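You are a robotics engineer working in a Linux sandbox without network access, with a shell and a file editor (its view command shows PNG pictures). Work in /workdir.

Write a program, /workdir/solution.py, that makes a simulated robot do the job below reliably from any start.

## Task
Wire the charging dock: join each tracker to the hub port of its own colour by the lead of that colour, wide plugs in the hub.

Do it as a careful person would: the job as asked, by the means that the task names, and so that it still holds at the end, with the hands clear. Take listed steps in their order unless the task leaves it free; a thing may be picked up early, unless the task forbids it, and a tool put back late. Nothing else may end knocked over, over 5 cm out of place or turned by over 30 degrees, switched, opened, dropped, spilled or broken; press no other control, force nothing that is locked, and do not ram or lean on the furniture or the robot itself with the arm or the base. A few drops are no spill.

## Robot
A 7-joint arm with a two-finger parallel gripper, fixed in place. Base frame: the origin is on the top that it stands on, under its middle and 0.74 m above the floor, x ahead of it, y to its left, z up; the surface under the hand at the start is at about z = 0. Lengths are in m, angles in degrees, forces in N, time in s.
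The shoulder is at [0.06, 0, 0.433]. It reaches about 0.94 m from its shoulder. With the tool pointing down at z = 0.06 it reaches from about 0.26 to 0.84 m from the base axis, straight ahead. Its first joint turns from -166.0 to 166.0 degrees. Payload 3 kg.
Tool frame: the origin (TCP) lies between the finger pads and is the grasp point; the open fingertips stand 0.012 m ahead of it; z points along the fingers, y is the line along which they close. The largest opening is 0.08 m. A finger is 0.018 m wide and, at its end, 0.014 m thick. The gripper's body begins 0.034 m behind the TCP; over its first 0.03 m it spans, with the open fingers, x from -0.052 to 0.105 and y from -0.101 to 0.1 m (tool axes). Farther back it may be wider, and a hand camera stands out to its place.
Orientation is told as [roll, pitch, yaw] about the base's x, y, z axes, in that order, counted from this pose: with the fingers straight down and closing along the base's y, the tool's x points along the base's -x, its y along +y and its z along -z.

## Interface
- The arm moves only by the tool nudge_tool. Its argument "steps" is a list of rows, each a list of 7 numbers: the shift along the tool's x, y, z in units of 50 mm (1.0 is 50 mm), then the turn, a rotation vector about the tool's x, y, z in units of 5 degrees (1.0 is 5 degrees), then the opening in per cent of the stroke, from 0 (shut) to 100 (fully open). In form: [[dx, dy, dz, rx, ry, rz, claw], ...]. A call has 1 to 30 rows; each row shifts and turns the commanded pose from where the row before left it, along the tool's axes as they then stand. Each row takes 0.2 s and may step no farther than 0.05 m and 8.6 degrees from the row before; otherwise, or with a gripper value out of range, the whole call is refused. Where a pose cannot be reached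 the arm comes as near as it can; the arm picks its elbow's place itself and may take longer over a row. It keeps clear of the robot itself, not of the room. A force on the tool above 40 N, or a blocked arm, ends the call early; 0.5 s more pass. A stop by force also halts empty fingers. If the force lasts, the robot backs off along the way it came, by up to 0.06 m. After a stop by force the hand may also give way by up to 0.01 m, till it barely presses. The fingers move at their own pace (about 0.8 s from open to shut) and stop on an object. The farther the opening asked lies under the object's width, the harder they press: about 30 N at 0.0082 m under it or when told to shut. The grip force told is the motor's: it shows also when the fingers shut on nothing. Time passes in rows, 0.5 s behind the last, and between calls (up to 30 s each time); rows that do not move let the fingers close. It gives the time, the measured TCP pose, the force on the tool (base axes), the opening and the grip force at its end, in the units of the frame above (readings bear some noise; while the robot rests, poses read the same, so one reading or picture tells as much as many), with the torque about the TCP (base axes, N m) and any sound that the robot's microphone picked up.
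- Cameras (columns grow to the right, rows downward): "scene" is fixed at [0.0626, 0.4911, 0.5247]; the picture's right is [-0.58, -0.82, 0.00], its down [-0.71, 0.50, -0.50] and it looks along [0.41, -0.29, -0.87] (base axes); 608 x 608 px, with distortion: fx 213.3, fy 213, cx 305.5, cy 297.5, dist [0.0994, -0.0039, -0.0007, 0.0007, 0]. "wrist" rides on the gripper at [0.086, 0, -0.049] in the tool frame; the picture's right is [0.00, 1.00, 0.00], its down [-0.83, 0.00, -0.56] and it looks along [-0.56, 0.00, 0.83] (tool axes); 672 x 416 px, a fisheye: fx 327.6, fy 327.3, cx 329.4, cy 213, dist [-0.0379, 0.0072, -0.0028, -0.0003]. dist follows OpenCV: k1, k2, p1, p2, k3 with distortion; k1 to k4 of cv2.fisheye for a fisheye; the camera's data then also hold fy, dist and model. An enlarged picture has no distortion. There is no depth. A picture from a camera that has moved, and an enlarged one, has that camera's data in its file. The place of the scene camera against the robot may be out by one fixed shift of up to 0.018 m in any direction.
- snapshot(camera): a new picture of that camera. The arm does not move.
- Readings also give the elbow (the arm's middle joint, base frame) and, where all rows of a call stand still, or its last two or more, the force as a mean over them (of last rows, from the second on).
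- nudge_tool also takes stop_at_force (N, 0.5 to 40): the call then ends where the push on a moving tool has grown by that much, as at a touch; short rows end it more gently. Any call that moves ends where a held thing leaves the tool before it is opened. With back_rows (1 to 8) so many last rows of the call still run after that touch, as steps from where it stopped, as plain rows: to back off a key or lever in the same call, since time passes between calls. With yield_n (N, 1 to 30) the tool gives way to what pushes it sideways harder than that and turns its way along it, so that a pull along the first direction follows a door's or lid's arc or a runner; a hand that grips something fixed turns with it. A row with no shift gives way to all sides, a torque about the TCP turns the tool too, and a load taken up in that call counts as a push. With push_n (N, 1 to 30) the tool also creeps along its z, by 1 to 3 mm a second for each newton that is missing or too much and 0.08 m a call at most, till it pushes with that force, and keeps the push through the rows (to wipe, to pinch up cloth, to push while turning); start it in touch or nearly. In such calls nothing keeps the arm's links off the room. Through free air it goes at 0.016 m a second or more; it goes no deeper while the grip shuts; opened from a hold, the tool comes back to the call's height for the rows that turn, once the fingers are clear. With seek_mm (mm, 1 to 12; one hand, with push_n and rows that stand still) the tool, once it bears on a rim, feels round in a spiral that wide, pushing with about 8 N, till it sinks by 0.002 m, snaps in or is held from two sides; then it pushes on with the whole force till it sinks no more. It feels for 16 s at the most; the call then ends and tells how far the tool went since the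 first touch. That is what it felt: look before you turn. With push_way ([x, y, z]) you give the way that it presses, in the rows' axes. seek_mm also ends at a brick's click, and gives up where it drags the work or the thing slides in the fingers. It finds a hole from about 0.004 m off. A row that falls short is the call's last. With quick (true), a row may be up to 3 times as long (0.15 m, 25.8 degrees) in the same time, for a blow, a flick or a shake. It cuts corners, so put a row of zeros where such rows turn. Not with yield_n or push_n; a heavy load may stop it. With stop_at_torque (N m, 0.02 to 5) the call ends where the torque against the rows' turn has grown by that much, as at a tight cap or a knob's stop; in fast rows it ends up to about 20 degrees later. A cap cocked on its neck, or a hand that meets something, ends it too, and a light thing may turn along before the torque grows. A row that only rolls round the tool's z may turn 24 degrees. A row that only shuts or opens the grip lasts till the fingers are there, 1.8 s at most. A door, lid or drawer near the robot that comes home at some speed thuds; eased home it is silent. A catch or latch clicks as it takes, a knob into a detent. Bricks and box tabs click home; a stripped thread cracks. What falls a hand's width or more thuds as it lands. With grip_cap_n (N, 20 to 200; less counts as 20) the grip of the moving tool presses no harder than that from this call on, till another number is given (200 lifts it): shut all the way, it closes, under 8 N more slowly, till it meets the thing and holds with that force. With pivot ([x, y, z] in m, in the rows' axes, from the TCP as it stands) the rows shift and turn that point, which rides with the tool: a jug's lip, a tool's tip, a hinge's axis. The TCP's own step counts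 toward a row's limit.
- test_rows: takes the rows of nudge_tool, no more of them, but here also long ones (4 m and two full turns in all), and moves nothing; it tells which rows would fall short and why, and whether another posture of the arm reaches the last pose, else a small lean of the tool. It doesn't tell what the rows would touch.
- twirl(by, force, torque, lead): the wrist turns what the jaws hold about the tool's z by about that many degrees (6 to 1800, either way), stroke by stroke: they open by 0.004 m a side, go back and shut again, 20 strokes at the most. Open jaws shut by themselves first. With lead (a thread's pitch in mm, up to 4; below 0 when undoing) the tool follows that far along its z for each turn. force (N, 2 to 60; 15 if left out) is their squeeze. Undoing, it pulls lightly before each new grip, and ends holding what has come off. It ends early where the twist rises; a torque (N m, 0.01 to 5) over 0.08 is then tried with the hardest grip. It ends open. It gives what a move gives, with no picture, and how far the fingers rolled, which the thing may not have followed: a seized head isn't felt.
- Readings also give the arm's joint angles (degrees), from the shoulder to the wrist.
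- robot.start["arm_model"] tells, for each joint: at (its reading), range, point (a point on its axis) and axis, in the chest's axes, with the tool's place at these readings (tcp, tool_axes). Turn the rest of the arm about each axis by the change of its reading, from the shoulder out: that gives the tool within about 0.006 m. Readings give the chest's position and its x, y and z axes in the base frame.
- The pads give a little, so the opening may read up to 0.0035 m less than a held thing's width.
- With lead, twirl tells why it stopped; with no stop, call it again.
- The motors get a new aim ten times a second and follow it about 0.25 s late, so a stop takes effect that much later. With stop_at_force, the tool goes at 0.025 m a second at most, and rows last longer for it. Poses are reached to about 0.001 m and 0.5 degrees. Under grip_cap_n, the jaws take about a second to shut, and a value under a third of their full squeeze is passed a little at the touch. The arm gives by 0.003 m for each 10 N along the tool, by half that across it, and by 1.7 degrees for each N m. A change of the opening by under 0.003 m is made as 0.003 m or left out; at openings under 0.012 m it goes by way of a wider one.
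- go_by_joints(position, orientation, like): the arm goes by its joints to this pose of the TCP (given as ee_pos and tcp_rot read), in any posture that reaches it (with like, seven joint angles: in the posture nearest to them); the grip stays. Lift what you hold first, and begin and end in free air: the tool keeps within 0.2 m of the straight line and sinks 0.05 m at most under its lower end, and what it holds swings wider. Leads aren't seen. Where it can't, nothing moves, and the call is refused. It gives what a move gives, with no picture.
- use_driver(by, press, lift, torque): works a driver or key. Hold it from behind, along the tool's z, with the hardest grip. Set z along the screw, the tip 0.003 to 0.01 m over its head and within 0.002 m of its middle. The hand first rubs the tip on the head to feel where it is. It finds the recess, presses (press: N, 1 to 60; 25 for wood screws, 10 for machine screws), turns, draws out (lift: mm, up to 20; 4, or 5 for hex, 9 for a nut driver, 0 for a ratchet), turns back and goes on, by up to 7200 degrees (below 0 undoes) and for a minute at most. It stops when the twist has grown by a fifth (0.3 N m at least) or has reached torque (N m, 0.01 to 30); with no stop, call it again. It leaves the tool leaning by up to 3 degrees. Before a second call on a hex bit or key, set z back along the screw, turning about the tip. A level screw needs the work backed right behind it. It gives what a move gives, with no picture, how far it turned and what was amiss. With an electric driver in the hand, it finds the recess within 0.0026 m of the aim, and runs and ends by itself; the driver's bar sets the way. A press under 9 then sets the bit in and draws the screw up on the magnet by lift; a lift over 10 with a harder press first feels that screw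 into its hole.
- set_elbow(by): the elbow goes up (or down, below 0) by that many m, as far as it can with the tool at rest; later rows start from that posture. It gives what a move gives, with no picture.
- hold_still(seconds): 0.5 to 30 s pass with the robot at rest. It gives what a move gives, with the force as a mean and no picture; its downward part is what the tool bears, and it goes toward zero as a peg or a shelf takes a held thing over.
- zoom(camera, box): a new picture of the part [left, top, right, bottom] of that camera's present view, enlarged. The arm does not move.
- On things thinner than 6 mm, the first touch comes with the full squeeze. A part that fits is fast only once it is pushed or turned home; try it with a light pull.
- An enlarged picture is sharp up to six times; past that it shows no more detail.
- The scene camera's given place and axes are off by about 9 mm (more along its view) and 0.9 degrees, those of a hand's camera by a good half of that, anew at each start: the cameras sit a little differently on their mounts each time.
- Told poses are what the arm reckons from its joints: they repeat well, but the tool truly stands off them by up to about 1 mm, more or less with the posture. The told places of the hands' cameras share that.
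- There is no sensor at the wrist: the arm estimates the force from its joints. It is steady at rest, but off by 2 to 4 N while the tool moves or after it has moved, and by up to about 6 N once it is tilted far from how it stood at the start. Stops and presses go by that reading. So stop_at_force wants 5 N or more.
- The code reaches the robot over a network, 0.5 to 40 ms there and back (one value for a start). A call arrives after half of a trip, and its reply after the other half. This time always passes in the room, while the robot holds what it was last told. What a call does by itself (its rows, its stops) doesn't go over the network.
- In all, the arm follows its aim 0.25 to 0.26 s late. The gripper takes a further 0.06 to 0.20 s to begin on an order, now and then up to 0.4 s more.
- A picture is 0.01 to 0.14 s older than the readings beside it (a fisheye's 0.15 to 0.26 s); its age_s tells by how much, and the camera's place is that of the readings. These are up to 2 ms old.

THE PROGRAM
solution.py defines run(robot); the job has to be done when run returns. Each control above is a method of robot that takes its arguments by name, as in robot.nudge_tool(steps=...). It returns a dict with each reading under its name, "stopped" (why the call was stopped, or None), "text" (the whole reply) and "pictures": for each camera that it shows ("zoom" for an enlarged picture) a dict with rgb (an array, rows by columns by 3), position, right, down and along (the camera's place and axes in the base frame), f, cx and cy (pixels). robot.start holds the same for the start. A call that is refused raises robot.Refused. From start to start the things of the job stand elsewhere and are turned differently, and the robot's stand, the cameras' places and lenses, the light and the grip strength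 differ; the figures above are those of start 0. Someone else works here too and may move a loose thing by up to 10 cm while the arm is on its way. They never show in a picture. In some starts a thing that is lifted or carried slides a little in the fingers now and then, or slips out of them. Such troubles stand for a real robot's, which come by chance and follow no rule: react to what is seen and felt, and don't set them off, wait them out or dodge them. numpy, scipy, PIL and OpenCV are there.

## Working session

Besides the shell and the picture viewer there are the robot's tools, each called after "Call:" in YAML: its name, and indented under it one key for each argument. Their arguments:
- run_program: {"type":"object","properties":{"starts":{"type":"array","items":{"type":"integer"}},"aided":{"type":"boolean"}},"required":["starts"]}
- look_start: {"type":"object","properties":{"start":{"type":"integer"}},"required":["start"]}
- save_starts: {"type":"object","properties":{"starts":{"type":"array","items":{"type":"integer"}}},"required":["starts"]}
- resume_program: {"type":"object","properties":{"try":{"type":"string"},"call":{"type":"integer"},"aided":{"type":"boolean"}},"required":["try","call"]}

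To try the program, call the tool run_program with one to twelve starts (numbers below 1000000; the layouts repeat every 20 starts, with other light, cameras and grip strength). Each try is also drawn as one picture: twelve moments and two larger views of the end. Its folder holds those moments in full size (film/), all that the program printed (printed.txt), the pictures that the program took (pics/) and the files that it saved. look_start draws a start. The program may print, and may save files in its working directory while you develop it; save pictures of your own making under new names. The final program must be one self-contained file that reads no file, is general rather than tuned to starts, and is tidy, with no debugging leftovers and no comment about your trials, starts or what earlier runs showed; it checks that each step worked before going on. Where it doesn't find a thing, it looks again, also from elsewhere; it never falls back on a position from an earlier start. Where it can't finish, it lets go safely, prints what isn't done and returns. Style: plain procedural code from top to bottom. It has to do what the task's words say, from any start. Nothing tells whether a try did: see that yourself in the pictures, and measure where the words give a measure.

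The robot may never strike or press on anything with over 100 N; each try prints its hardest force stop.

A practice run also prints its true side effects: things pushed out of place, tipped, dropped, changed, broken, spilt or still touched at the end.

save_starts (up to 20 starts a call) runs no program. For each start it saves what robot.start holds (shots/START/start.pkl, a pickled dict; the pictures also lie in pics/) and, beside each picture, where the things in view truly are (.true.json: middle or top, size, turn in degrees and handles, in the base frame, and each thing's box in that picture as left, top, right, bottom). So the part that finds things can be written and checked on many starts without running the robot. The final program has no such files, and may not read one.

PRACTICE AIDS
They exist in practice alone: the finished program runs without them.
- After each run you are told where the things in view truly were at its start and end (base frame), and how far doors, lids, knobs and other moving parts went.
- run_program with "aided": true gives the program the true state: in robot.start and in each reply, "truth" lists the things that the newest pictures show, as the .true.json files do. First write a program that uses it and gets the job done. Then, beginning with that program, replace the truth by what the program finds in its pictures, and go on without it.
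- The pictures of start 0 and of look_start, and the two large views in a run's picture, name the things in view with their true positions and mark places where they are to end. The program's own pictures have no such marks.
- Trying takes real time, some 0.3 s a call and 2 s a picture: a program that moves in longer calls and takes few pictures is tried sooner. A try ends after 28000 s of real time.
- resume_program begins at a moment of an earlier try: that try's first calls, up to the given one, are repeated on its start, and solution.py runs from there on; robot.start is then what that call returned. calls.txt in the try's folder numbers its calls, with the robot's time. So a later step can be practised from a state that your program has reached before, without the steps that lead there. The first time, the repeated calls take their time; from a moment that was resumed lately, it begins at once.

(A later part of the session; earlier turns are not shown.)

View /workdir/dev/m_wrist0.png

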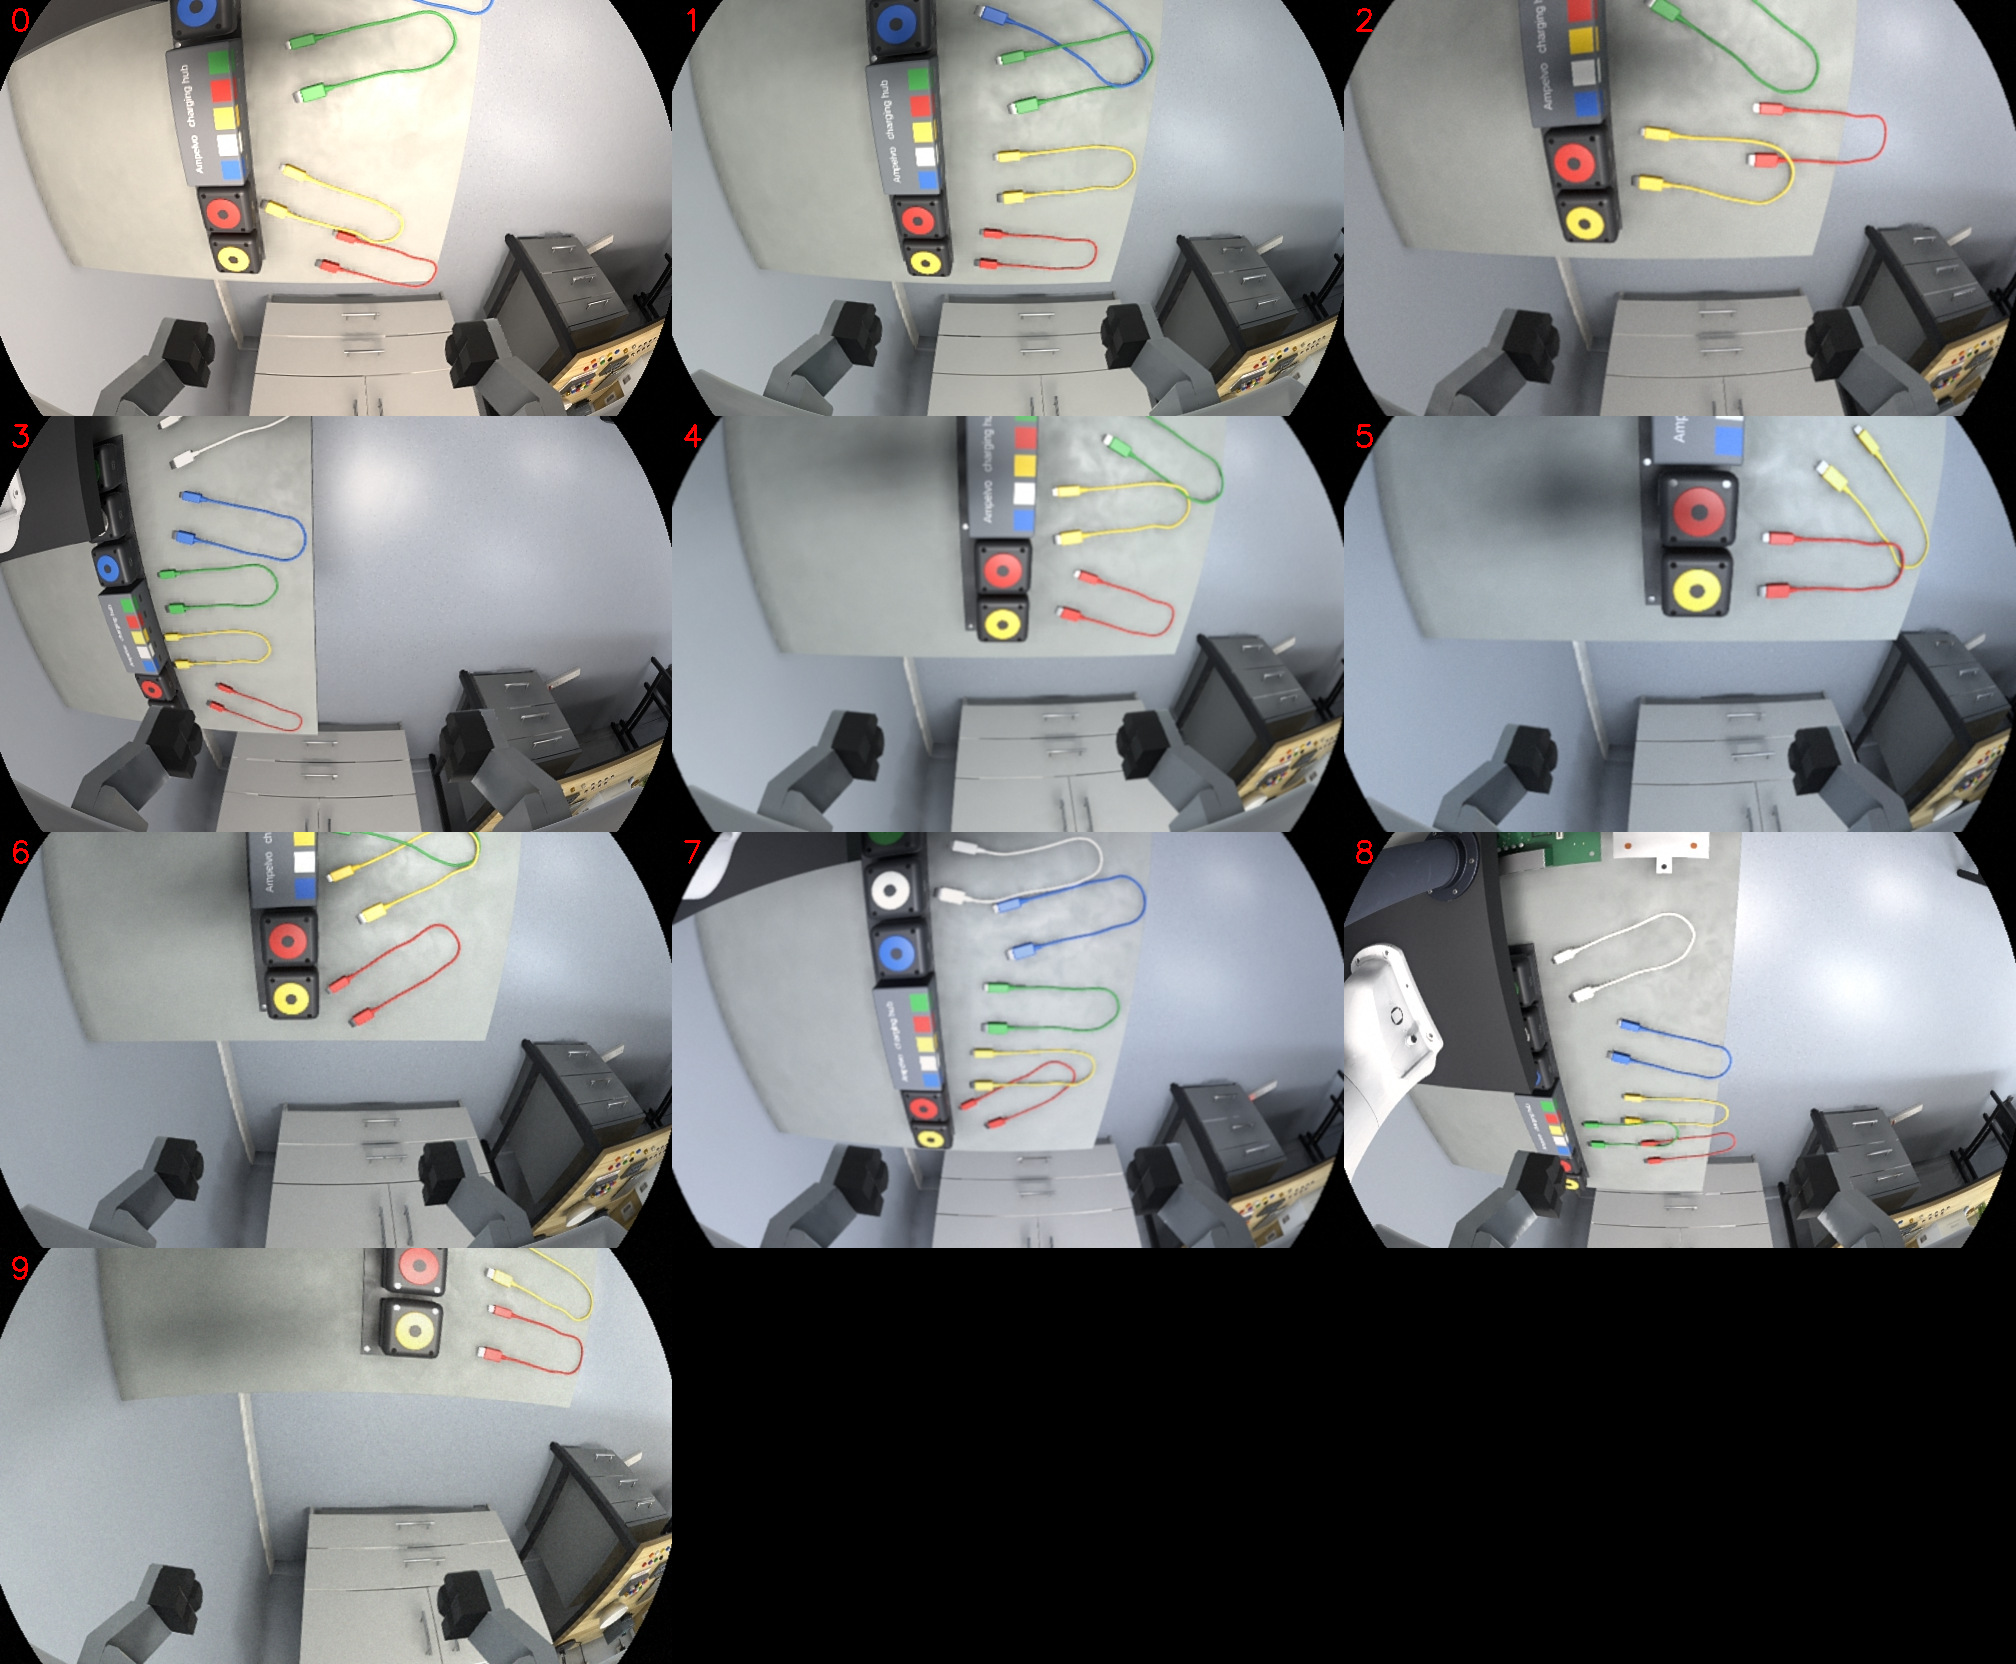

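View /workdir/dev/m_scene0.png

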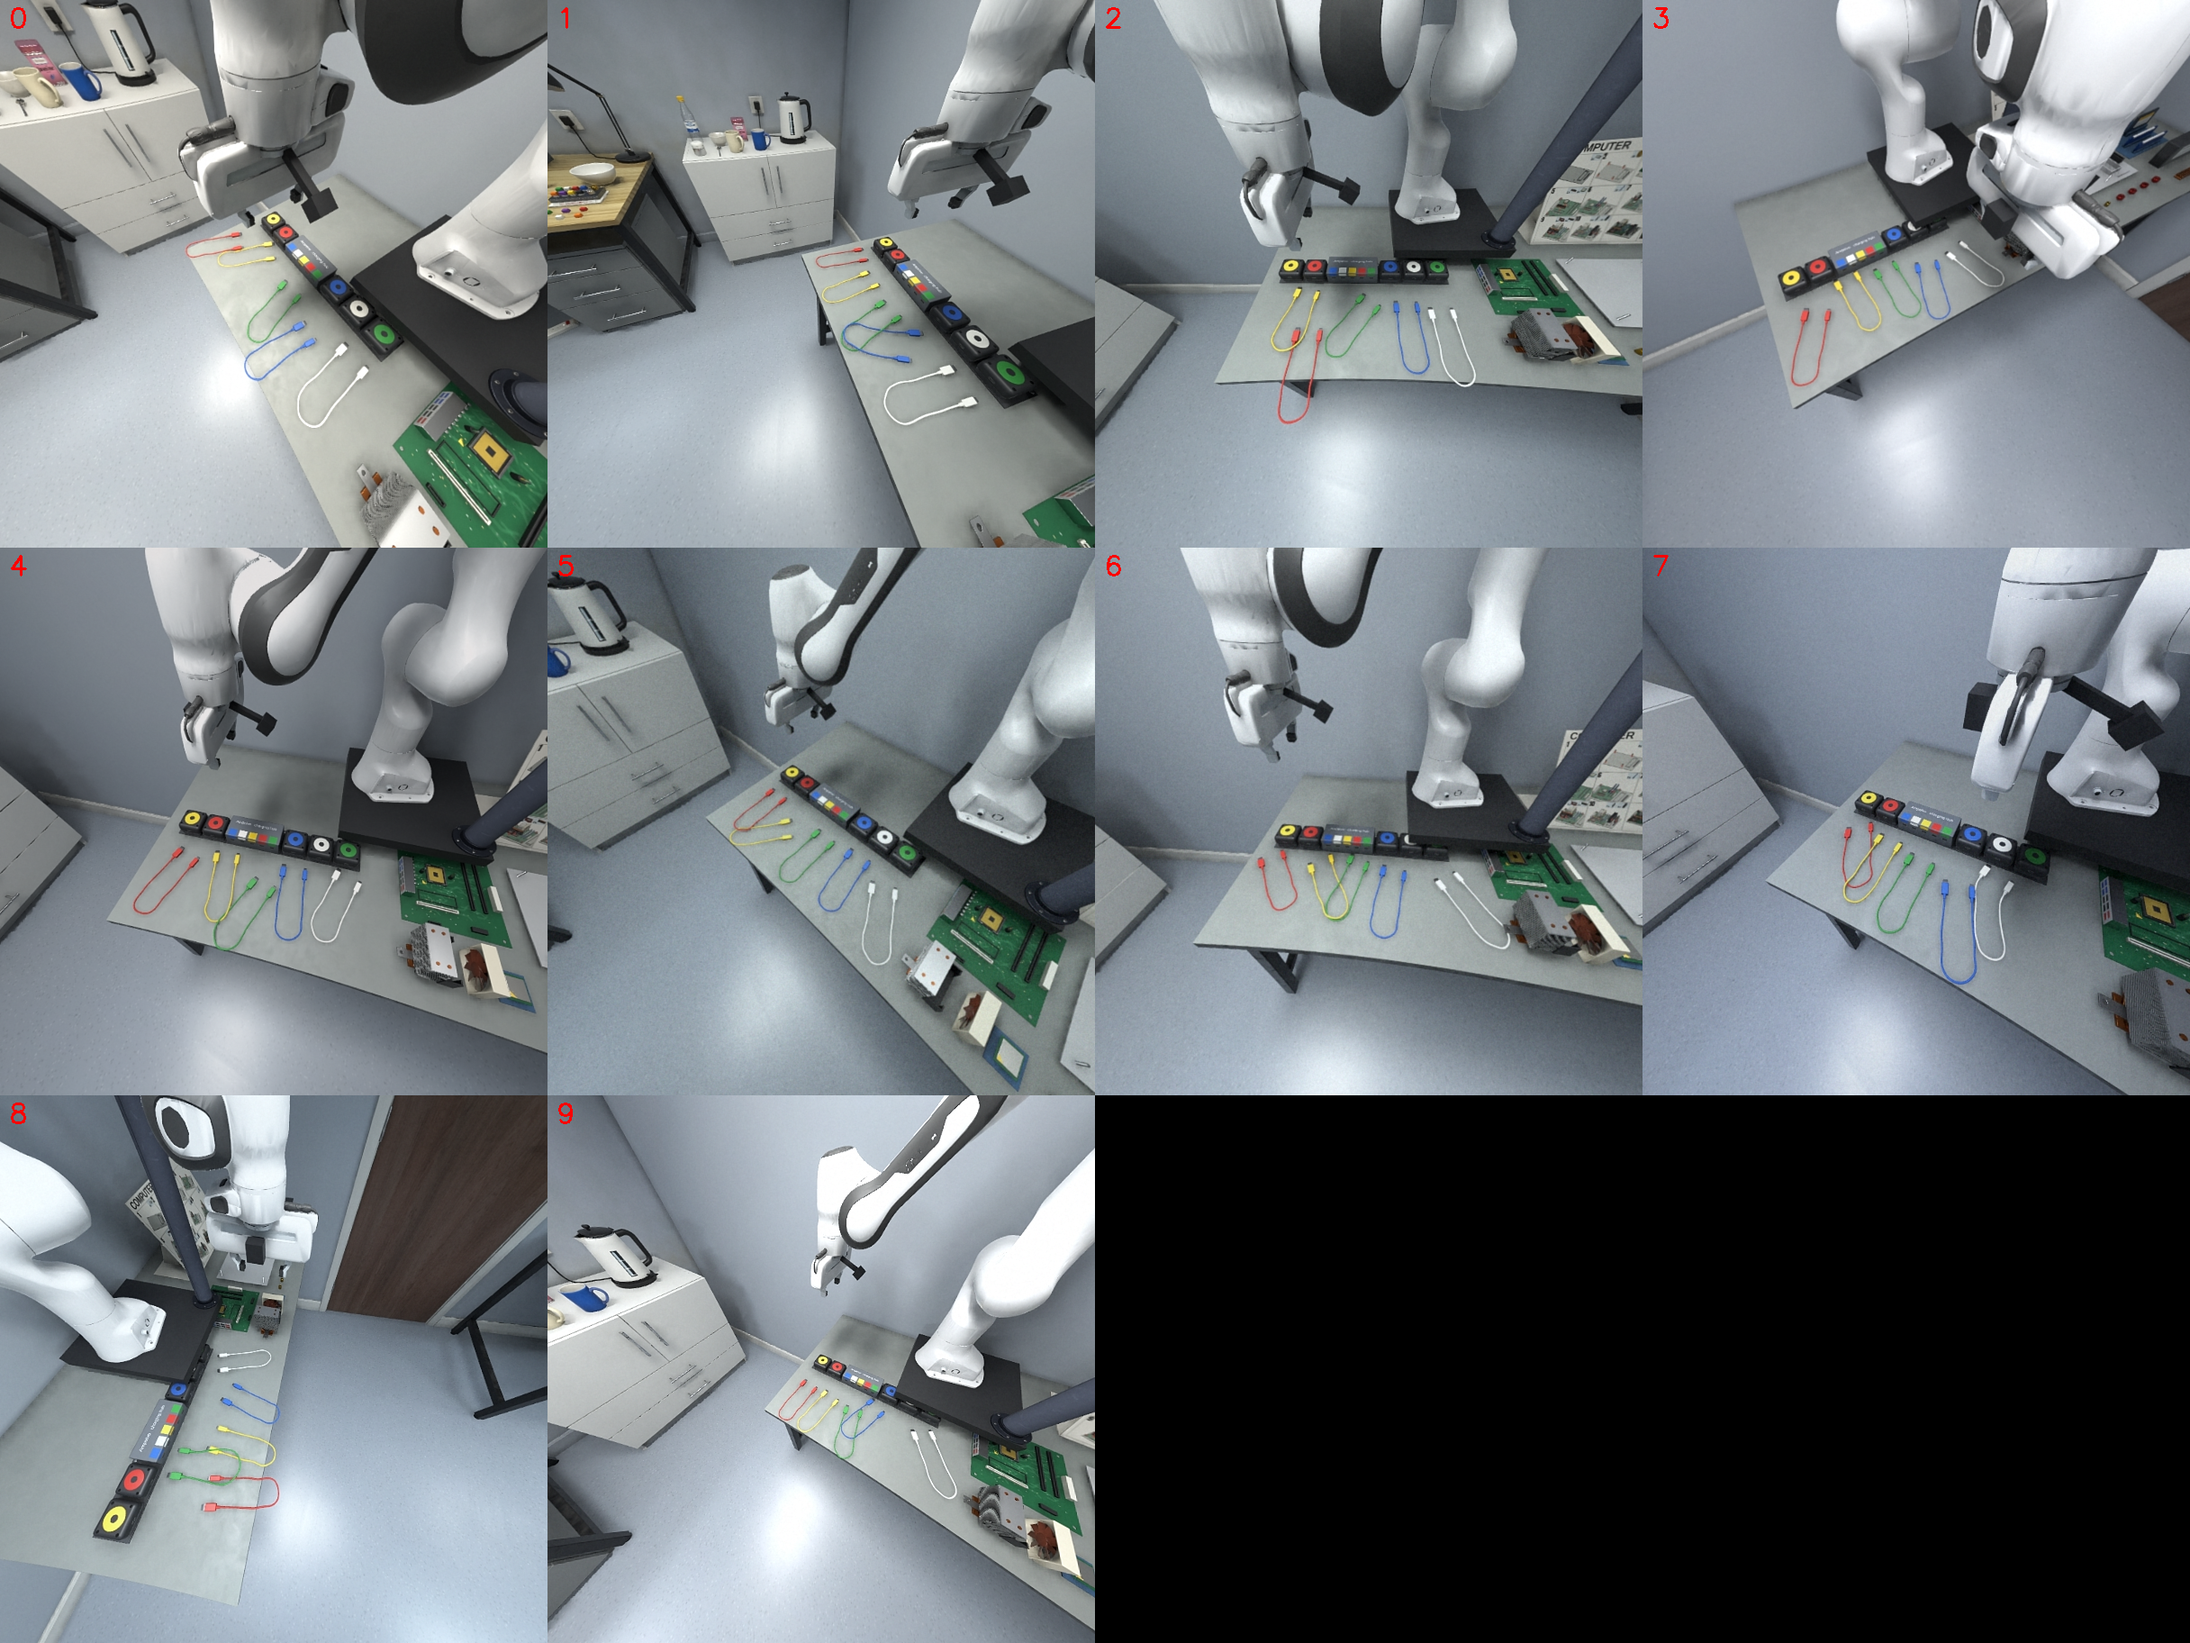

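View /workdir/dev/m_scene1.png

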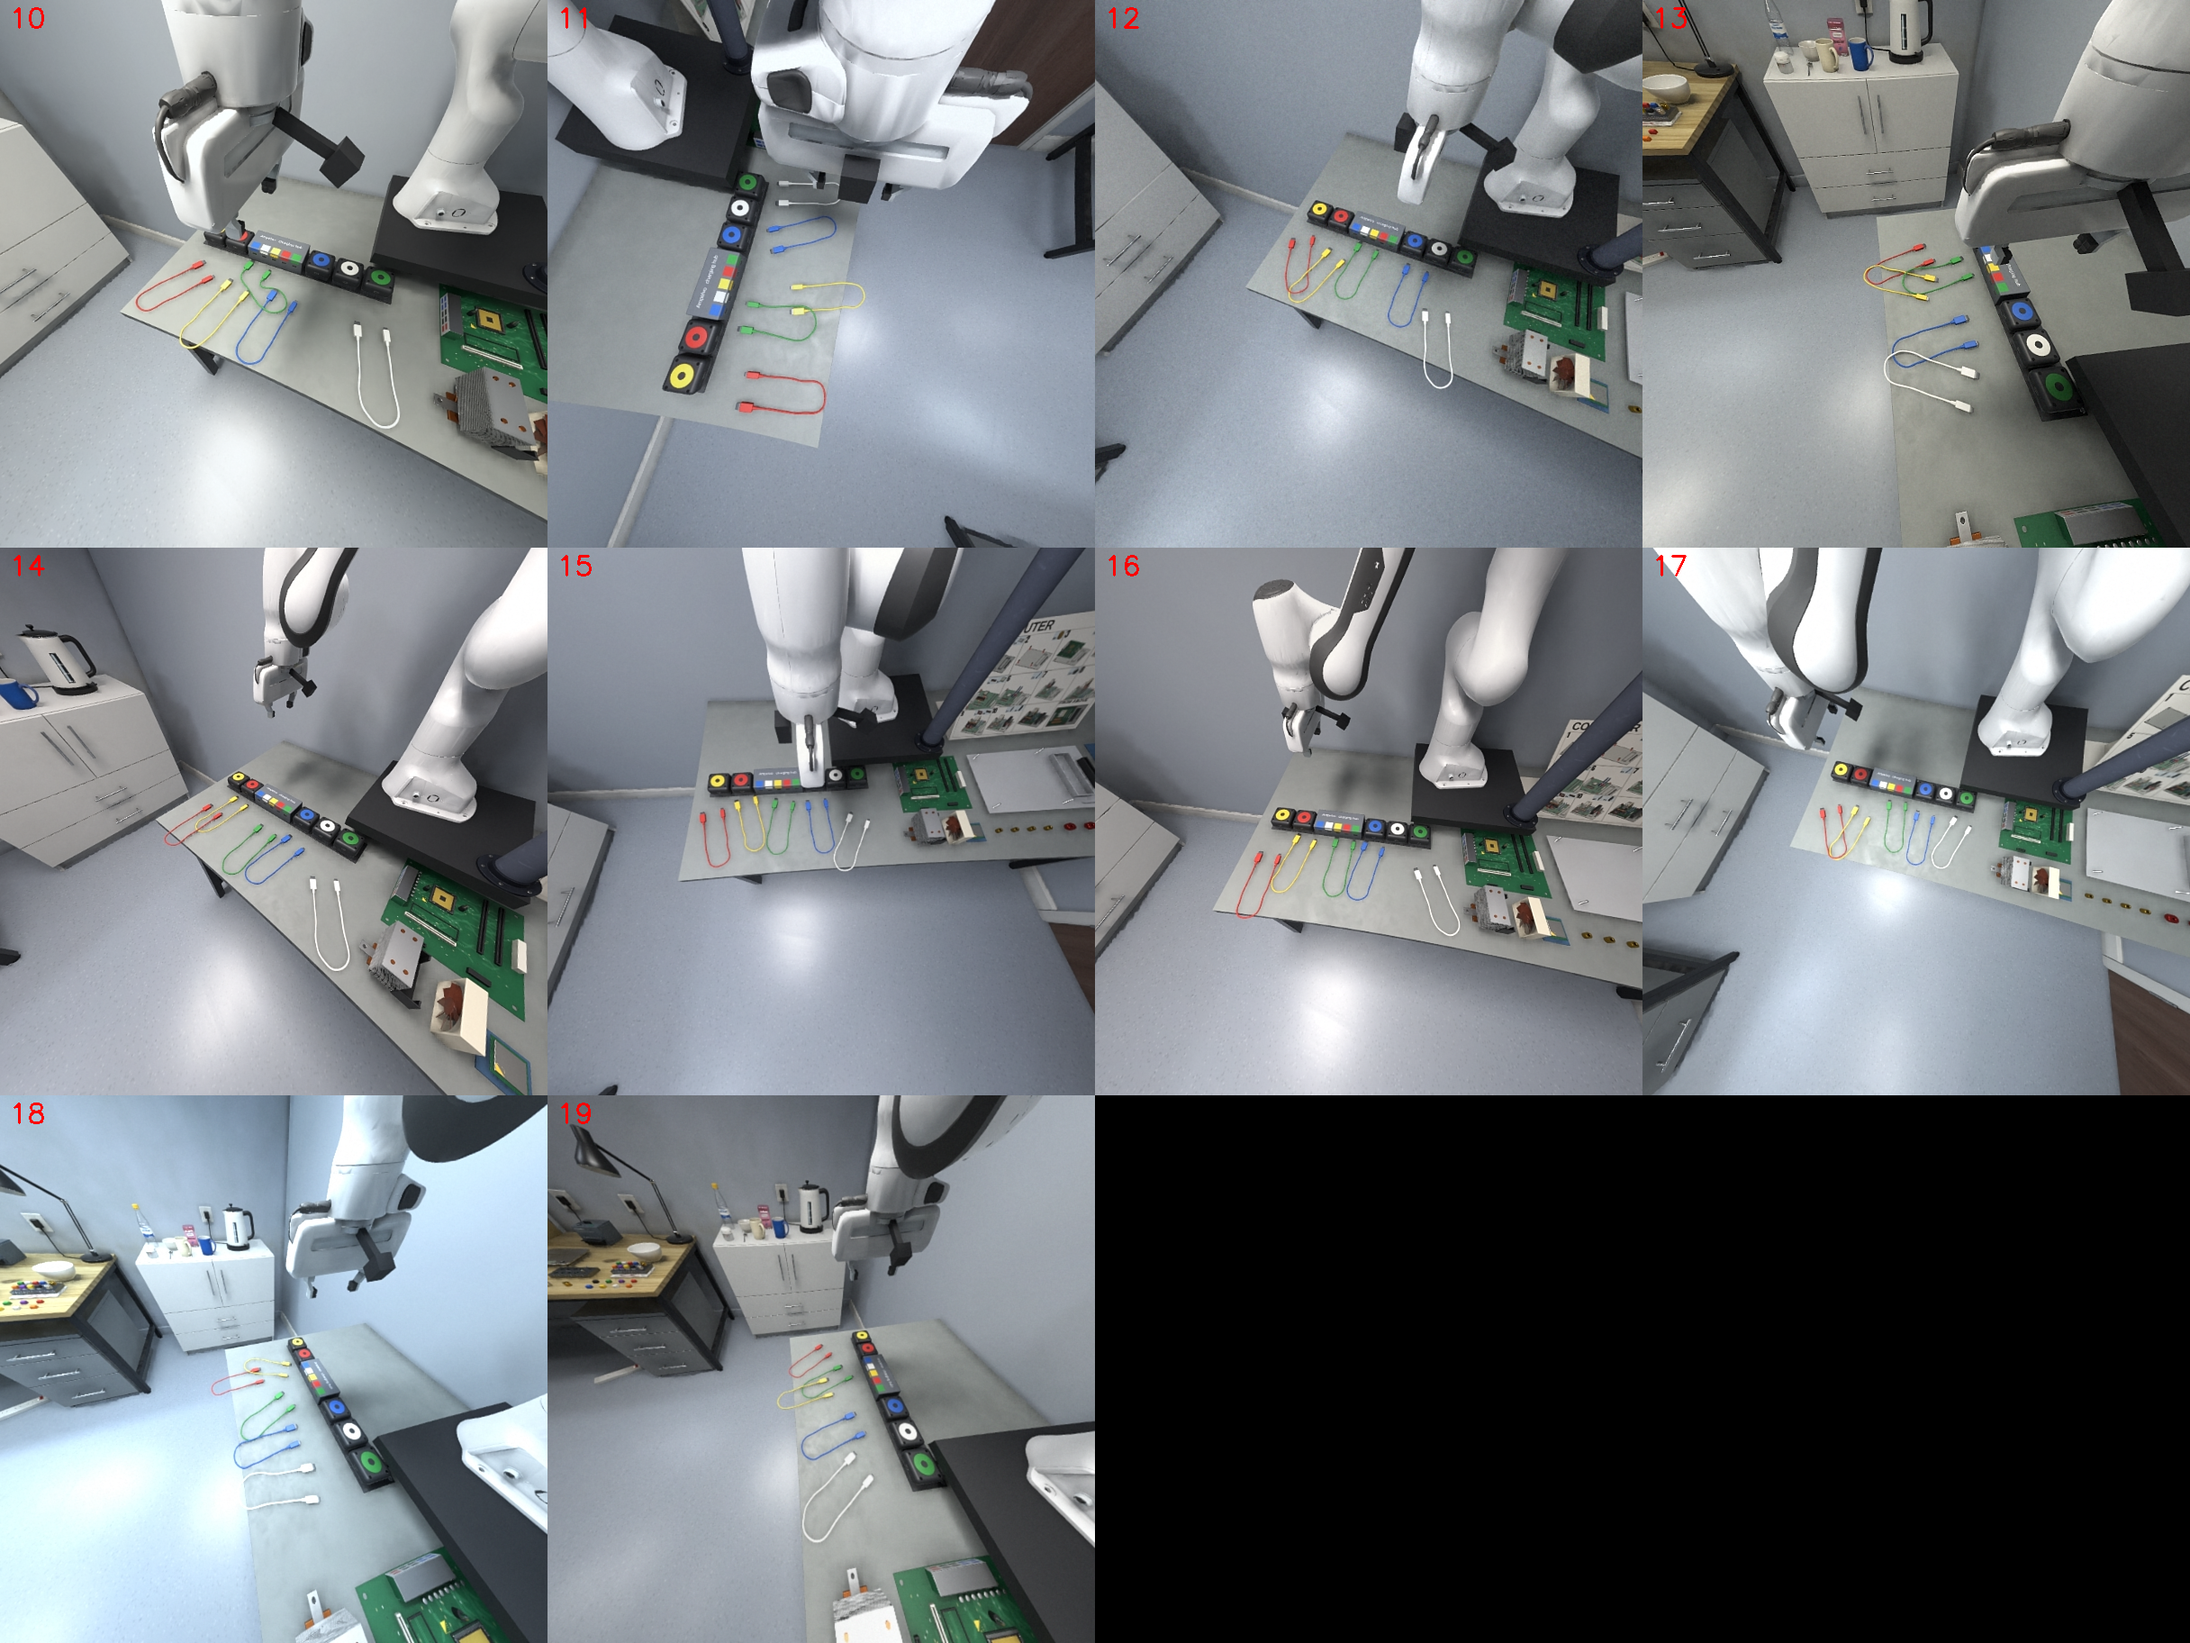

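```bash
cd /workdir; python3 - <<'E'
import json
for s in range(20):
    t={}
    for c in ['scene','wrist']:
        for x in json.load(open(f'shots/{s}/pics/000_{c}.true.json'))['things']: t[x['name']]=x
    print(s, [n for n in t if 'plug' not in n and 'lead' not in n])
    for col in ['red','yellow','green','blue','white']:
        print('   ',col,[(t[k]['centre'],t[k]['yaw'],t[k]['tilt']) if k in t else None for k in (f'wide {col} plug',f'narrow {col} plug')]) if s<9 else None
E
```

```text
0 []
    red [([0.518, 0.364, 0.005], 158.0, 90), ([0.463, 0.388, 0.005], 158.0, 90)]
    yellow [([0.417, 0.294, 0.005], 153.0, 90), ([0.364, 0.322, 0.005], 153.0, 90)]
    green [([0.264, 0.346, 0.005], -163.0, 90), ([0.205, 0.336, 0.005], -166.0, 90)]
    blue [([0.142, 0.379, 0.005], 173.0, 90), ([0.095, 0.383, 0.005], 172.0, 90)]
    white [([0.04, 0.328, 0.005], -175.0, 90), ([-0.02, 0.324, 0.005], -175.0, 90)]
1 []
    red [([0.608, 0.323, 0.005], 173.0, 90), ([0.548, 0.332, 0.005], 173.0, 90)]
    yellow [([0.486, 0.358, 0.005], -174.0, 90), ([0.427, 0.353, 0.005], -174.0, 90)]
    green [([0.361, 0.371, 0.005], -164.0, 90), ([0.303, 0.356, 0.005], -165.0, 88)]
    blue [([0.255, 0.334, 0.005], 159.0, 90), ([0.207, 0.402, 0.005], 155.0, 90)]
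    white [([0.157, 0.324, 0.005], 177.0, 90), ([0.098, 0.329, 0.005], 177.0, 90)]
2 []
    red [([0.411, 0.438, 0.005], -180.0, 90), ([0.351, 0.439, 0.005], -180.0, 90)]
    yellow [([0.441, 0.309, 0.005], 171.0, 90), ([0.382, 0.319, 0.005], 171.0, 90)]
    green [([0.25, 0.329, 0.005], 145.0, 90), ([0.202, 0.364, 0.005], 145.0, 90)]
    blue [([0.143, 0.356, 0.005], -179.0, 90), ([0.083, 0.356, 0.005], -179.0, 90)]
    white [([0.046, 0.375, 0.005], -178.0, 90), ([-0.014, 0.374, 0.005], -178.0, 90)]
3 ['cooler']
    red [([0.526, 0.286, 0.005], 151.0, 90), ([0.474, 0.317, 0.005], 151.0, 90)]
    yellow [([0.418, 0.244, 0.005], -176.0, 90), ([0.358, 0.242, 0.005], -176.0, 90)]
    green [([0.304, 0.266, 0.005], -178.0, 90), ([0.244, 0.266, 0.005], -178.0, 90)]
    blue [([0.189, 0.306, 0.005], 162.0, 90), ([0.133, 0.325, 0.005], 162.0, 90)]
    white [([0.078, 0.318, 0.005], -164.0, 90), ([0.02, 0.302, 0.005], -164.0, 90)]
4 []
    red [([0.579, 0.333, 0.005], 163.0, 90), ([0.522, 0.352, 0.005], 163.0, 90)]
    yellow [([0.467, 0.322, 0.005], -168.0, 90), ([0.408, 0.315, 0.005], -172.0, 90)]
    green [([0.347, 0.373, 0.005], 155.0, 90), ([0.292, 0.385, 0.005], 160.0, 90)]
    blue [([0.274, 0.32, 0.005], -176.0, 90), ([0.214, 0.317, 0.005], -176.0, 90)]
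    white [([0.132, 0.296, 0.005], 161.0, 90), ([0.076, 0.317, 0.005], 161.0, 90)]
5 []
    red [([0.588, 0.329, 0.005], -176.0, 90), ([0.528, 0.326, 0.005], -179.0, 90)]
    yellow [([0.458, 0.375, 0.005], 149.0, 90), ([0.412, 0.412, 0.005], 142.0, 90)]
    green [([0.357, 0.343, 0.005], -180.0, 90), ([0.297, 0.344, 0.005], -180.0, 90)]
    blue [([0.239, 0.329, 0.005], -173.0, 90), ([0.179, 0.323, 0.005], -173.0, 90)]
    white [([0.129, 0.365, 0.005], -152.0, 90), ([0.076, 0.338, 0.005], -152.0, 90)]
6 []
    red [([0.566, 0.281, 0.005], -145.0, 90), ([0.516, 0.247, 0.005], -145.0, 90)]
    yellow [([0.419, 0.288, 0.005], -151.0, 90), ([0.37, 0.249, 0.005], -155.0, 90)]
    green [([0.313, 0.246, 0.005], 170.0, 89), ([0.264, 0.267, 0.005], 167.0, 90)]
    blue [([0.214, 0.276, 0.005], 170.0, 90), ([0.155, 0.287, 0.005], 170.0, 90)]
    white [([0.058, 0.302, 0.005], -149.0, 90), ([0.006, 0.272, 0.005], -149.0, 90)]
7 ['cooler']
    red [([0.571, 0.344, 0.005], -152.0, 90), ([0.526, 0.301, 0.005], -147.0, 90)]
    yellow [([0.484, 0.326, 0.005], -178.0, 88), ([0.424, 0.329, 0.005], 179.0, 90)]
    green [([0.382, 0.348, 0.005], 179.0, 90), ([0.322, 0.35, 0.005], 179.0, 90)]
    blue [([0.273, 0.38, 0.005], -163.0, 90), ([0.215, 0.363, 0.005], -163.0, 90)]
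    white [([0.203, 0.297, 0.005], 165.0, 90), ([0.145, 0.314, 0.005], 165.0, 90)]
8 ['cooler']
    red [([0.419, 0.372, 0.005], -170.0, 90), ([0.36, 0.364, 0.005], -170.0, 90)]
    yellow [([0.297, 0.337, 0.005], 175.0, 90), ([0.238, 0.343, 0.005], 175.0, 90)]
    green [([0.372, 0.262, 0.005], -177.0, 90), ([0.312, 0.26, 0.005], -177.0, 90)]
    blue [([0.155, 0.328, 0.005], 163.0, 90), ([0.098, 0.347, 0.005], 163.0, 90)]
    white [([0.047, 0.284, 0.005], -159.0, 90), ([-0.01, 0.264, 0.005], -159.0, 90)]
9 []
10 []
11 ['cooler']
12 []
13 ['cooler']
14 []
15 ['cooler']
16 []
17 []
18 []
19 []
```

```bash
cd /workdir; cat > dev/lib0.py <<'E'
import numpy as np, cv2, pickle, time
from scipy.spatial.transform import Rotation as Rot
R0 = np.diag([-1., 1., -1.])
def rot_of(rpy): return Rot.from_euler('xyz', rpy, degrees=True).as_matrix() @ R0
def rpy_of(R): return Rot.from_matrix(R @ R0).as_euler('xyz', degrees=True)
def pose(r): return np.array(r['ee_pos'], float), rot_of(r['tcp_rot'])
def rows_to(p, R, p1, R1, claw, step=0.045, turn=8.0):
    w = Rot.from_matrix(R.T @ R1).as_rotvec()
    n = int(max(1, np.ceil(np.linalg.norm(p1 - p) / step), np.ceil(np.degrees(np.linalg.norm(w)) / turn)))
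    rows = []
    for i in range(n):
        Ri = R @ Rot.from_rotvec(w * i / n).as_matrix()
        rows.append(list(Ri.T @ (p1 - p) / n / 0.05) + list(np.degrees(w) / n / 5) + [claw])
    return [[float(v) for v in r] for r in rows]
class S: pass
def short(r): return ' '.join(f'{k}={r.get(k)}' for k in ['t','ee_pos','tcp_rot','force','gripper_width','grasp_force','joint angles','stopped'])
def go(robot, p1, R1, claw=100, step=0.045, **kw):
    p, R = pose(S.r)
    rows = rows_to(p, R, np.array(p1, float), R1, claw, step)
    for i in range(0, len(rows), 30):
        S.r = robot.nudge_tool(steps=rows[i:i + 30], **kw)
        print('go', np.round(p1,4), short(S.r))
        if S.r['stopped']: break
    return S.r
S.log = []
def keep(name, r):
    S.log.append((name, {k: v for k, v in r.items()}, {k: S.r[k] for k in ('ee_pos','tcp_rot','joint angles','gripper_width')}))
    pickle.dump(S.log, open('log.pkl', 'wb'))
E
cat > dev/e1.py <<'E'
def run(robot):
    S.r = robot.start
    r = robot.zoom(camera='scene', box=[360, 100, 560, 300]); keep('z0', r); print(r['text'], r.keys())
    r = go(robot, [0.35, 0.34, 0.2], rot_of([0,0,0])); print(r['text']); print(r.keys(), r['pictures'].keys()); keep('a', r)
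    print(robot.test_rows(steps=rows_to(*pose(S.r), np.array([0.4,0.34,0.1]), rot_of([0,0,-90]), 100))['text'])
    r = go(robot, [0.53, 0.31, 0.12], rot_of([0,0,-70]))
    r = robot.snapshot(camera='wrist'); keep('b', r); print(r['text'])
    r = go(robot, [0.53, 0.29, 0.06], rot_of([0,0,-85]))
    r = robot.snapshot(camera='wrist'); keep('c', r)
    r = robot.zoom(camera='wrist', box=[220, 150, 460, 400]); keep('cz', r); print(r['text'])
    r = go(robot, [0.40, 0.29, 0.06], rot_of([0,0,-85]))
    r = robot.snapshot(camera='wrist'); keep('d', r)
    r = robot.zoom(camera='wrist', box=[220, 150, 460, 400]); keep('dz', r)
    r = robot.snapshot(camera='scene'); keep('ds', r)
    r = go(robot, [0.30, 0.31, 0.06], rot_of([0,0,-85]))
    r = robot.snapshot(camera='wrist'); keep('e', r)
    r = go(robot, [0.30, 0.34, 0.2], rot_of([0,0,0]))
E
cat dev/lib0.py dev/e1.py > solution.py
```

```text
(no output)
```

Call:
run_program:
  starts: [1]
  aided: true

```text
start 1: the program ran to its end; ended at 10 s after 15 calls; force stops 0; side effects: none; picture: runs/003_start1/film.png
truly, at the start (base frame, m): red lead middle [0.59, 0.426, 0.002]; wide red plug middle [0.608, 0.323, 0.005], turned 173.0 degrees; narrow red plug middle [0.548, 0.332, 0.005], turned 173.0 degrees; yellow lead middle [0.445, 0.454, 0.002]; wide yellow plug middle [0.486, 0.358, 0.005], turned -174.0 degrees; narrow yellow plug middle [0.427, 0.353, 0.005], turned -174.0 degrees; green lead middle [0.304, 0.458, 0.003]; wide green plug middle [0.361, 0.371, 0.005], turned -164.0 degrees; narrow green plug middle [0.303, 0.356, 0.005], turned -165.0 degrees; blue lead middle [0.281, 0.451, 0.004]; wide blue plug middle [0.255, 0.334, 0.005], turned 159.0 degrees; narrow blue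 plug middle [0.207, 0.402, 0.005], turned 155.0 degrees; white lead middle [0.133, 0.425, 0.002]; wide white plug middle [0.157, 0.324, 0.005], turned 177.0 degrees; narrow white plug middle [0.098, 0.329, 0.005], turned 177.0 degrees
truly, at the end (base frame, m): red lead middle [0.59, 0.426, 0.002]; wide red plug middle [0.608, 0.323, 0.005], turned 173.0 degrees; narrow red plug middle [0.548, 0.332, 0.005], turned 173.0 degrees; yellow lead middle [0.445, 0.454, 0.002]; wide yellow plug middle [0.486, 0.358, 0.005], turned -174.0 degrees; narrow yellow plug middle [0.427, 0.353, 0.005], turned -174.0 degrees; green lead middle [0.304, 0.458, 0.003]; wide green plug middle [0.361, 0.371, 0.005], turned -164.0 degrees; narrow green plug middle [0.303, 0.356, 0.005], turned -165.0 degrees; blue lead middle [0.281, 0.451, 0.004]; wide blue plug middle [0.255, 0.334, 0.005], turned 159.0 degrees; narrow blue plug middle [0.207, 0.402, 0.005], turned 155.0 degrees; white lead middle [0.133, 0.425, 0.002]; wide white plug middle [0.157, 0.324, 0.005], turned 177.0 degrees; narrow white plug middle [0.098, 0.329, 0.005], turned 177.0 degrees; cooler middle [-0.058, 0.443, 0.053], turned 180.0 degrees
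3.25 times; it has an f, cx and cy of its own dict_keys(['stopped', 'text', '3.25 times; it has an f, cx and cy of its own', 'truth', 'pictures'])
go [0.35 0.34 0.2 ] t=1.2 ee_pos=[0.3503, 0.34, 0.2001] tcp_rot=[0.0, 0.0, -0.1] force=[-0.9, 0.2, 0.9] gripper_width=0.08 grasp_force=0.1 joint angles=[46.9, 9.9, 2.4, 147.5, -1.1, 22.6, 50.3] stopped=None
t: 1.2
ee_pos: [0.3503, 0.34, 0.2001]
tcp_rot: [0.0, 0.0, -0.1]
force: [-0.9, 0.2, 0.9]
wrist_torque: [-0.07, -0.18, -0.11]
gripper_width: 0.08
grasp_force: 0.1
joint angles: [46.9, 9.9, 2.4, 147.5, -1.1, 22.6, 50.3]
elbow: [0.1501, 0.1011, 0.7299]
joints allow a turn about the tool's z of: [70.0, -300.0]
chest position: [0.0, 0.0, 0.433]
chest axes: [[1.0, 0.0, 0.0], [0.0, 1.0, 0.0], [0.0, 0.0, 1.0]]
dict_keys(['stopped', 'text', 't', 'ee_pos', 'tcp_rot', 'force', 'wrist_torque', 'gripper_width', 'grasp_force', 'joint angles', 'elbow', "joints allow a turn about the tool's z of", 'chest position', 'chest axes', 'truth', 'pictures']) dict_keys([])
every row is in reach
go [0.53 0.31 0.12] t=3.7 ee_pos=[0.5292, 0.3103, 0.1194] tcp_rot=[-0.1, -0.2, -69.9] force=[-0.5, -1.9, 0.2] gripper_width=0.08 grasp_force=0.1 joint angles=[45.2, 35.2, -10.4, 121.8, 14.4, 24.3, 93.4] stopped=None
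taken
go [0.53 0.29 0.06] t=4.6 ee_pos=[0.5304, 0.2901, 0.0607] tcp_rot=[0.2, 0.1, -85.1] force=[-1.8, -1.0, 1.1] gripper_width=0.08 grasp_force=0.0 joint angles=[43.9, 43.2, -9.6, 120.1, 21.6, 18.1, 101.3] stopped=None
2.25 times; it has an f, cx and cy of its own
go [0.4  0.29 0.06] t=6.0 ee_pos=[0.4002, 0.2897, 0.06] tcp_rot=[-0.2, 0.1, -84.9] force=[0.9, 1.0, 1.1] gripper_width=0.08 grasp_force=0.1 joint angles=[52.6, 35.9, -5.9, 138.8, 33.8, 6.6, 99.2] stopped=None
go [0.3  0.31 0.06] t=7.4 ee_pos=[0.2996, 0.3104, 0.0597] tcp_rot=[-0.1, 0.1, -84.9] force=[-0.1, -0.8, -1.2] gripper_width=0.08 grasp_force=0.0 joint angles=[62.7, 33.6, -0.6, 145.9, 49.9, 0.7, 97.3] stopped=None
go [0.3  0.34 0.2 ] t=10.1 ee_pos=[0.2995, 0.3403, 0.2011] tcp_rot=[0.1, -0.3, -0.2] force=[-1.6, 0.3, -0.1] gripper_width=0.08 grasp_force=0.1 joint angles=[71.3, 6.3, -15.5, 153.4, 4.4, 20.3, 51.9] stopped=None
```

```bash
cd /workdir; ls -R runs/003_start1; cat runs/003_start1/calls.txt | cut -c1-200; cat runs/003_start1/pics/*zoom*.json | head -c 1500
```

```text
runs/003_start1:
calls.txt
film
film.png
log.pkl
pics
printed.txt
solution.py

runs/003_start1/film:
00_0s.png
01_0s.png
02_6s.png
03_6s.png
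04_6s.png
05_6s.png
06_6s.png
07_6s.png
08_6s.png
09_6s.png
10_10s.png
11_10s.png

runs/003_start1/pics:
000_scene.json
000_scene.png
000_wrist.json
000_wrist.png
001_zoom.json
001_zoom.png
005_wrist.json
005_wrist.png
007_wrist.json
007_wrist.png
008_zoom.json
008_zoom.png
011_wrist.json
011_wrist.png
012_zoom.json
012_zoom.png
013_scene.json
013_scene.png
015_wrist.json
015_wrist.png
1 0.1 s zoom
2 1.2 s nudge_tool
3 1.2 s test_rows
4 3.7 s nudge_tool
5 3.7 s snapshot
6 4.6 s nudge_tool
7 4.7 s snapshot
8 4.7 s zoom
9 6.0 s nudge_tool
10 6.0 s snapshot
11 6.0 s zoom
12 6.1 s snapshot
13 7.4 s nudge_tool
14 7.4 s snapshot
15 10.1 s nudge_tool
{"position": [0.0702, 0.6424, 0.5293], "right": [-0.3498, -0.9368, 0.0], "down": [-0.6686, 0.2496, -0.7005], "along": [0.6562, -0.245, -0.7137], "f": 742.6, "cx": -154.2, "cy": 599.9, "age_s": 0.05}{"position": [0.5228, 0.3751, 0.1106], "right": [0.9962, 0.0874, 0.002], "down": [0.0713, -0.8252, 0.5603], "along": [0.0507, -0.558, -0.8283], "f": 737.3, "cx": 302.9, "cy": 153.0, "age_s": 0.207}{"position": [0.3931, 0.3747, 0.1099], "right": [0.996, 0.0893, -0.0038], "down": [0.076, -0.8249, 0.5603], "along": [0.0469, -0.5583, -0.8283], "f": 737.3, "cx": 302.9, "cy": 153.0, "age_s": 0.214}
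```

View /workdir/runs/003_start1/film.png

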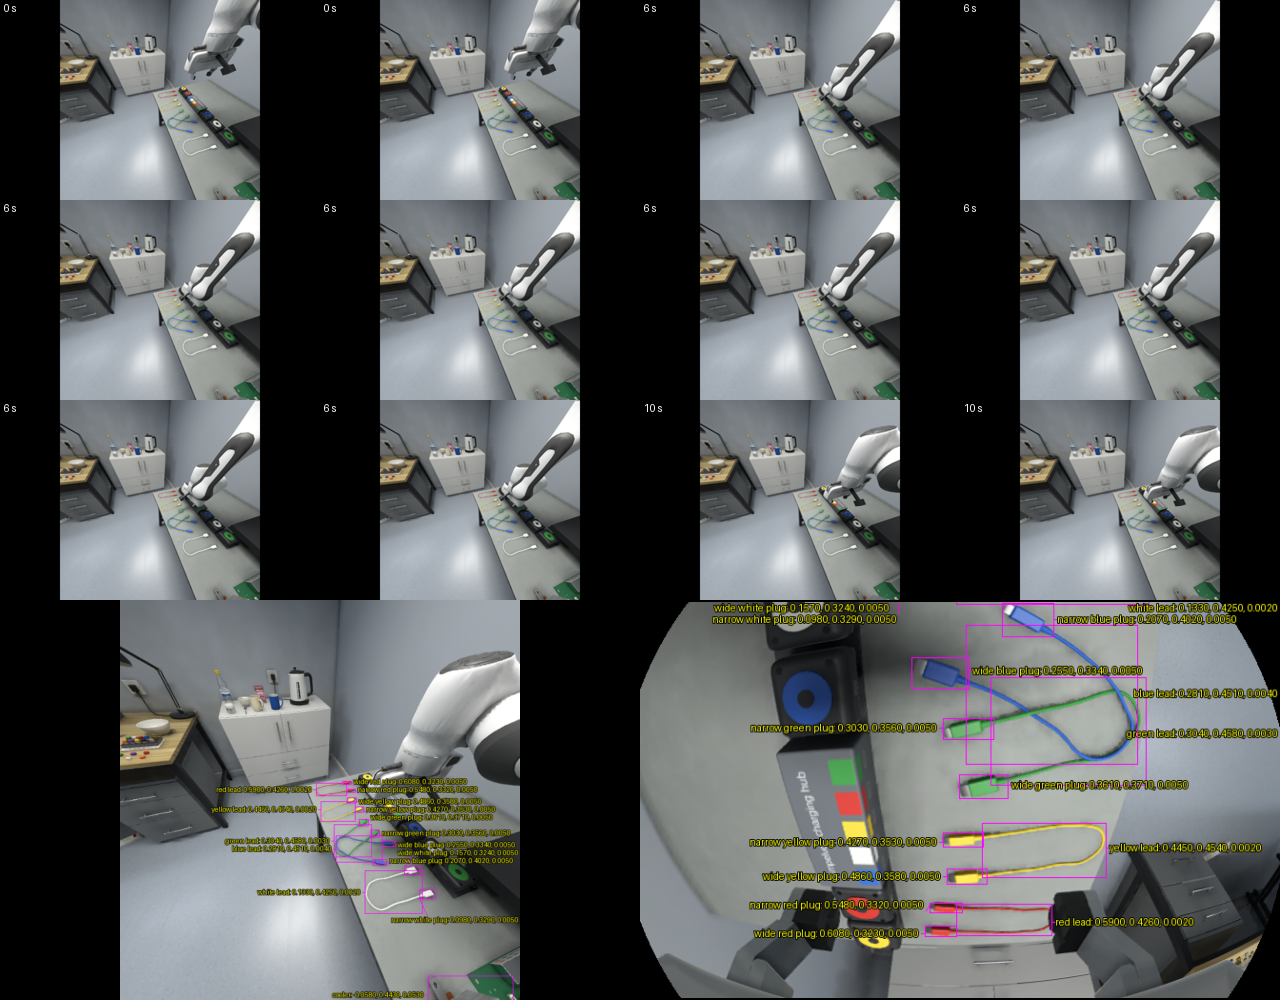

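```bash
cd /workdir; python3 - <<'E'
import cv2, numpy as np
d='runs/003_start1/pics/'
a=[cv2.imread(d+f) for f in ['005_wrist.png','007_wrist.png','011_wrist.png','015_wrist.png']]
cv2.imwrite('dev/a.png',np.vstack([np.hstack(a[:2]),np.hstack(a[2:])]))
b=[cv2.imread(d+f) for f in ['001_zoom.png','008_zoom.png','012_zoom.png']]
print([x.shape for x in b])
H=max(x.shape[0] for x in b)
cv2.imwrite('dev/b.png',np.hstack([np.pad(x,((0,H-x.shape[0]),(0,0),(0,0))) for x in b]))
E
```

```text
[(608, 608, 3), (672, 672, 3), (672, 672, 3)]
```

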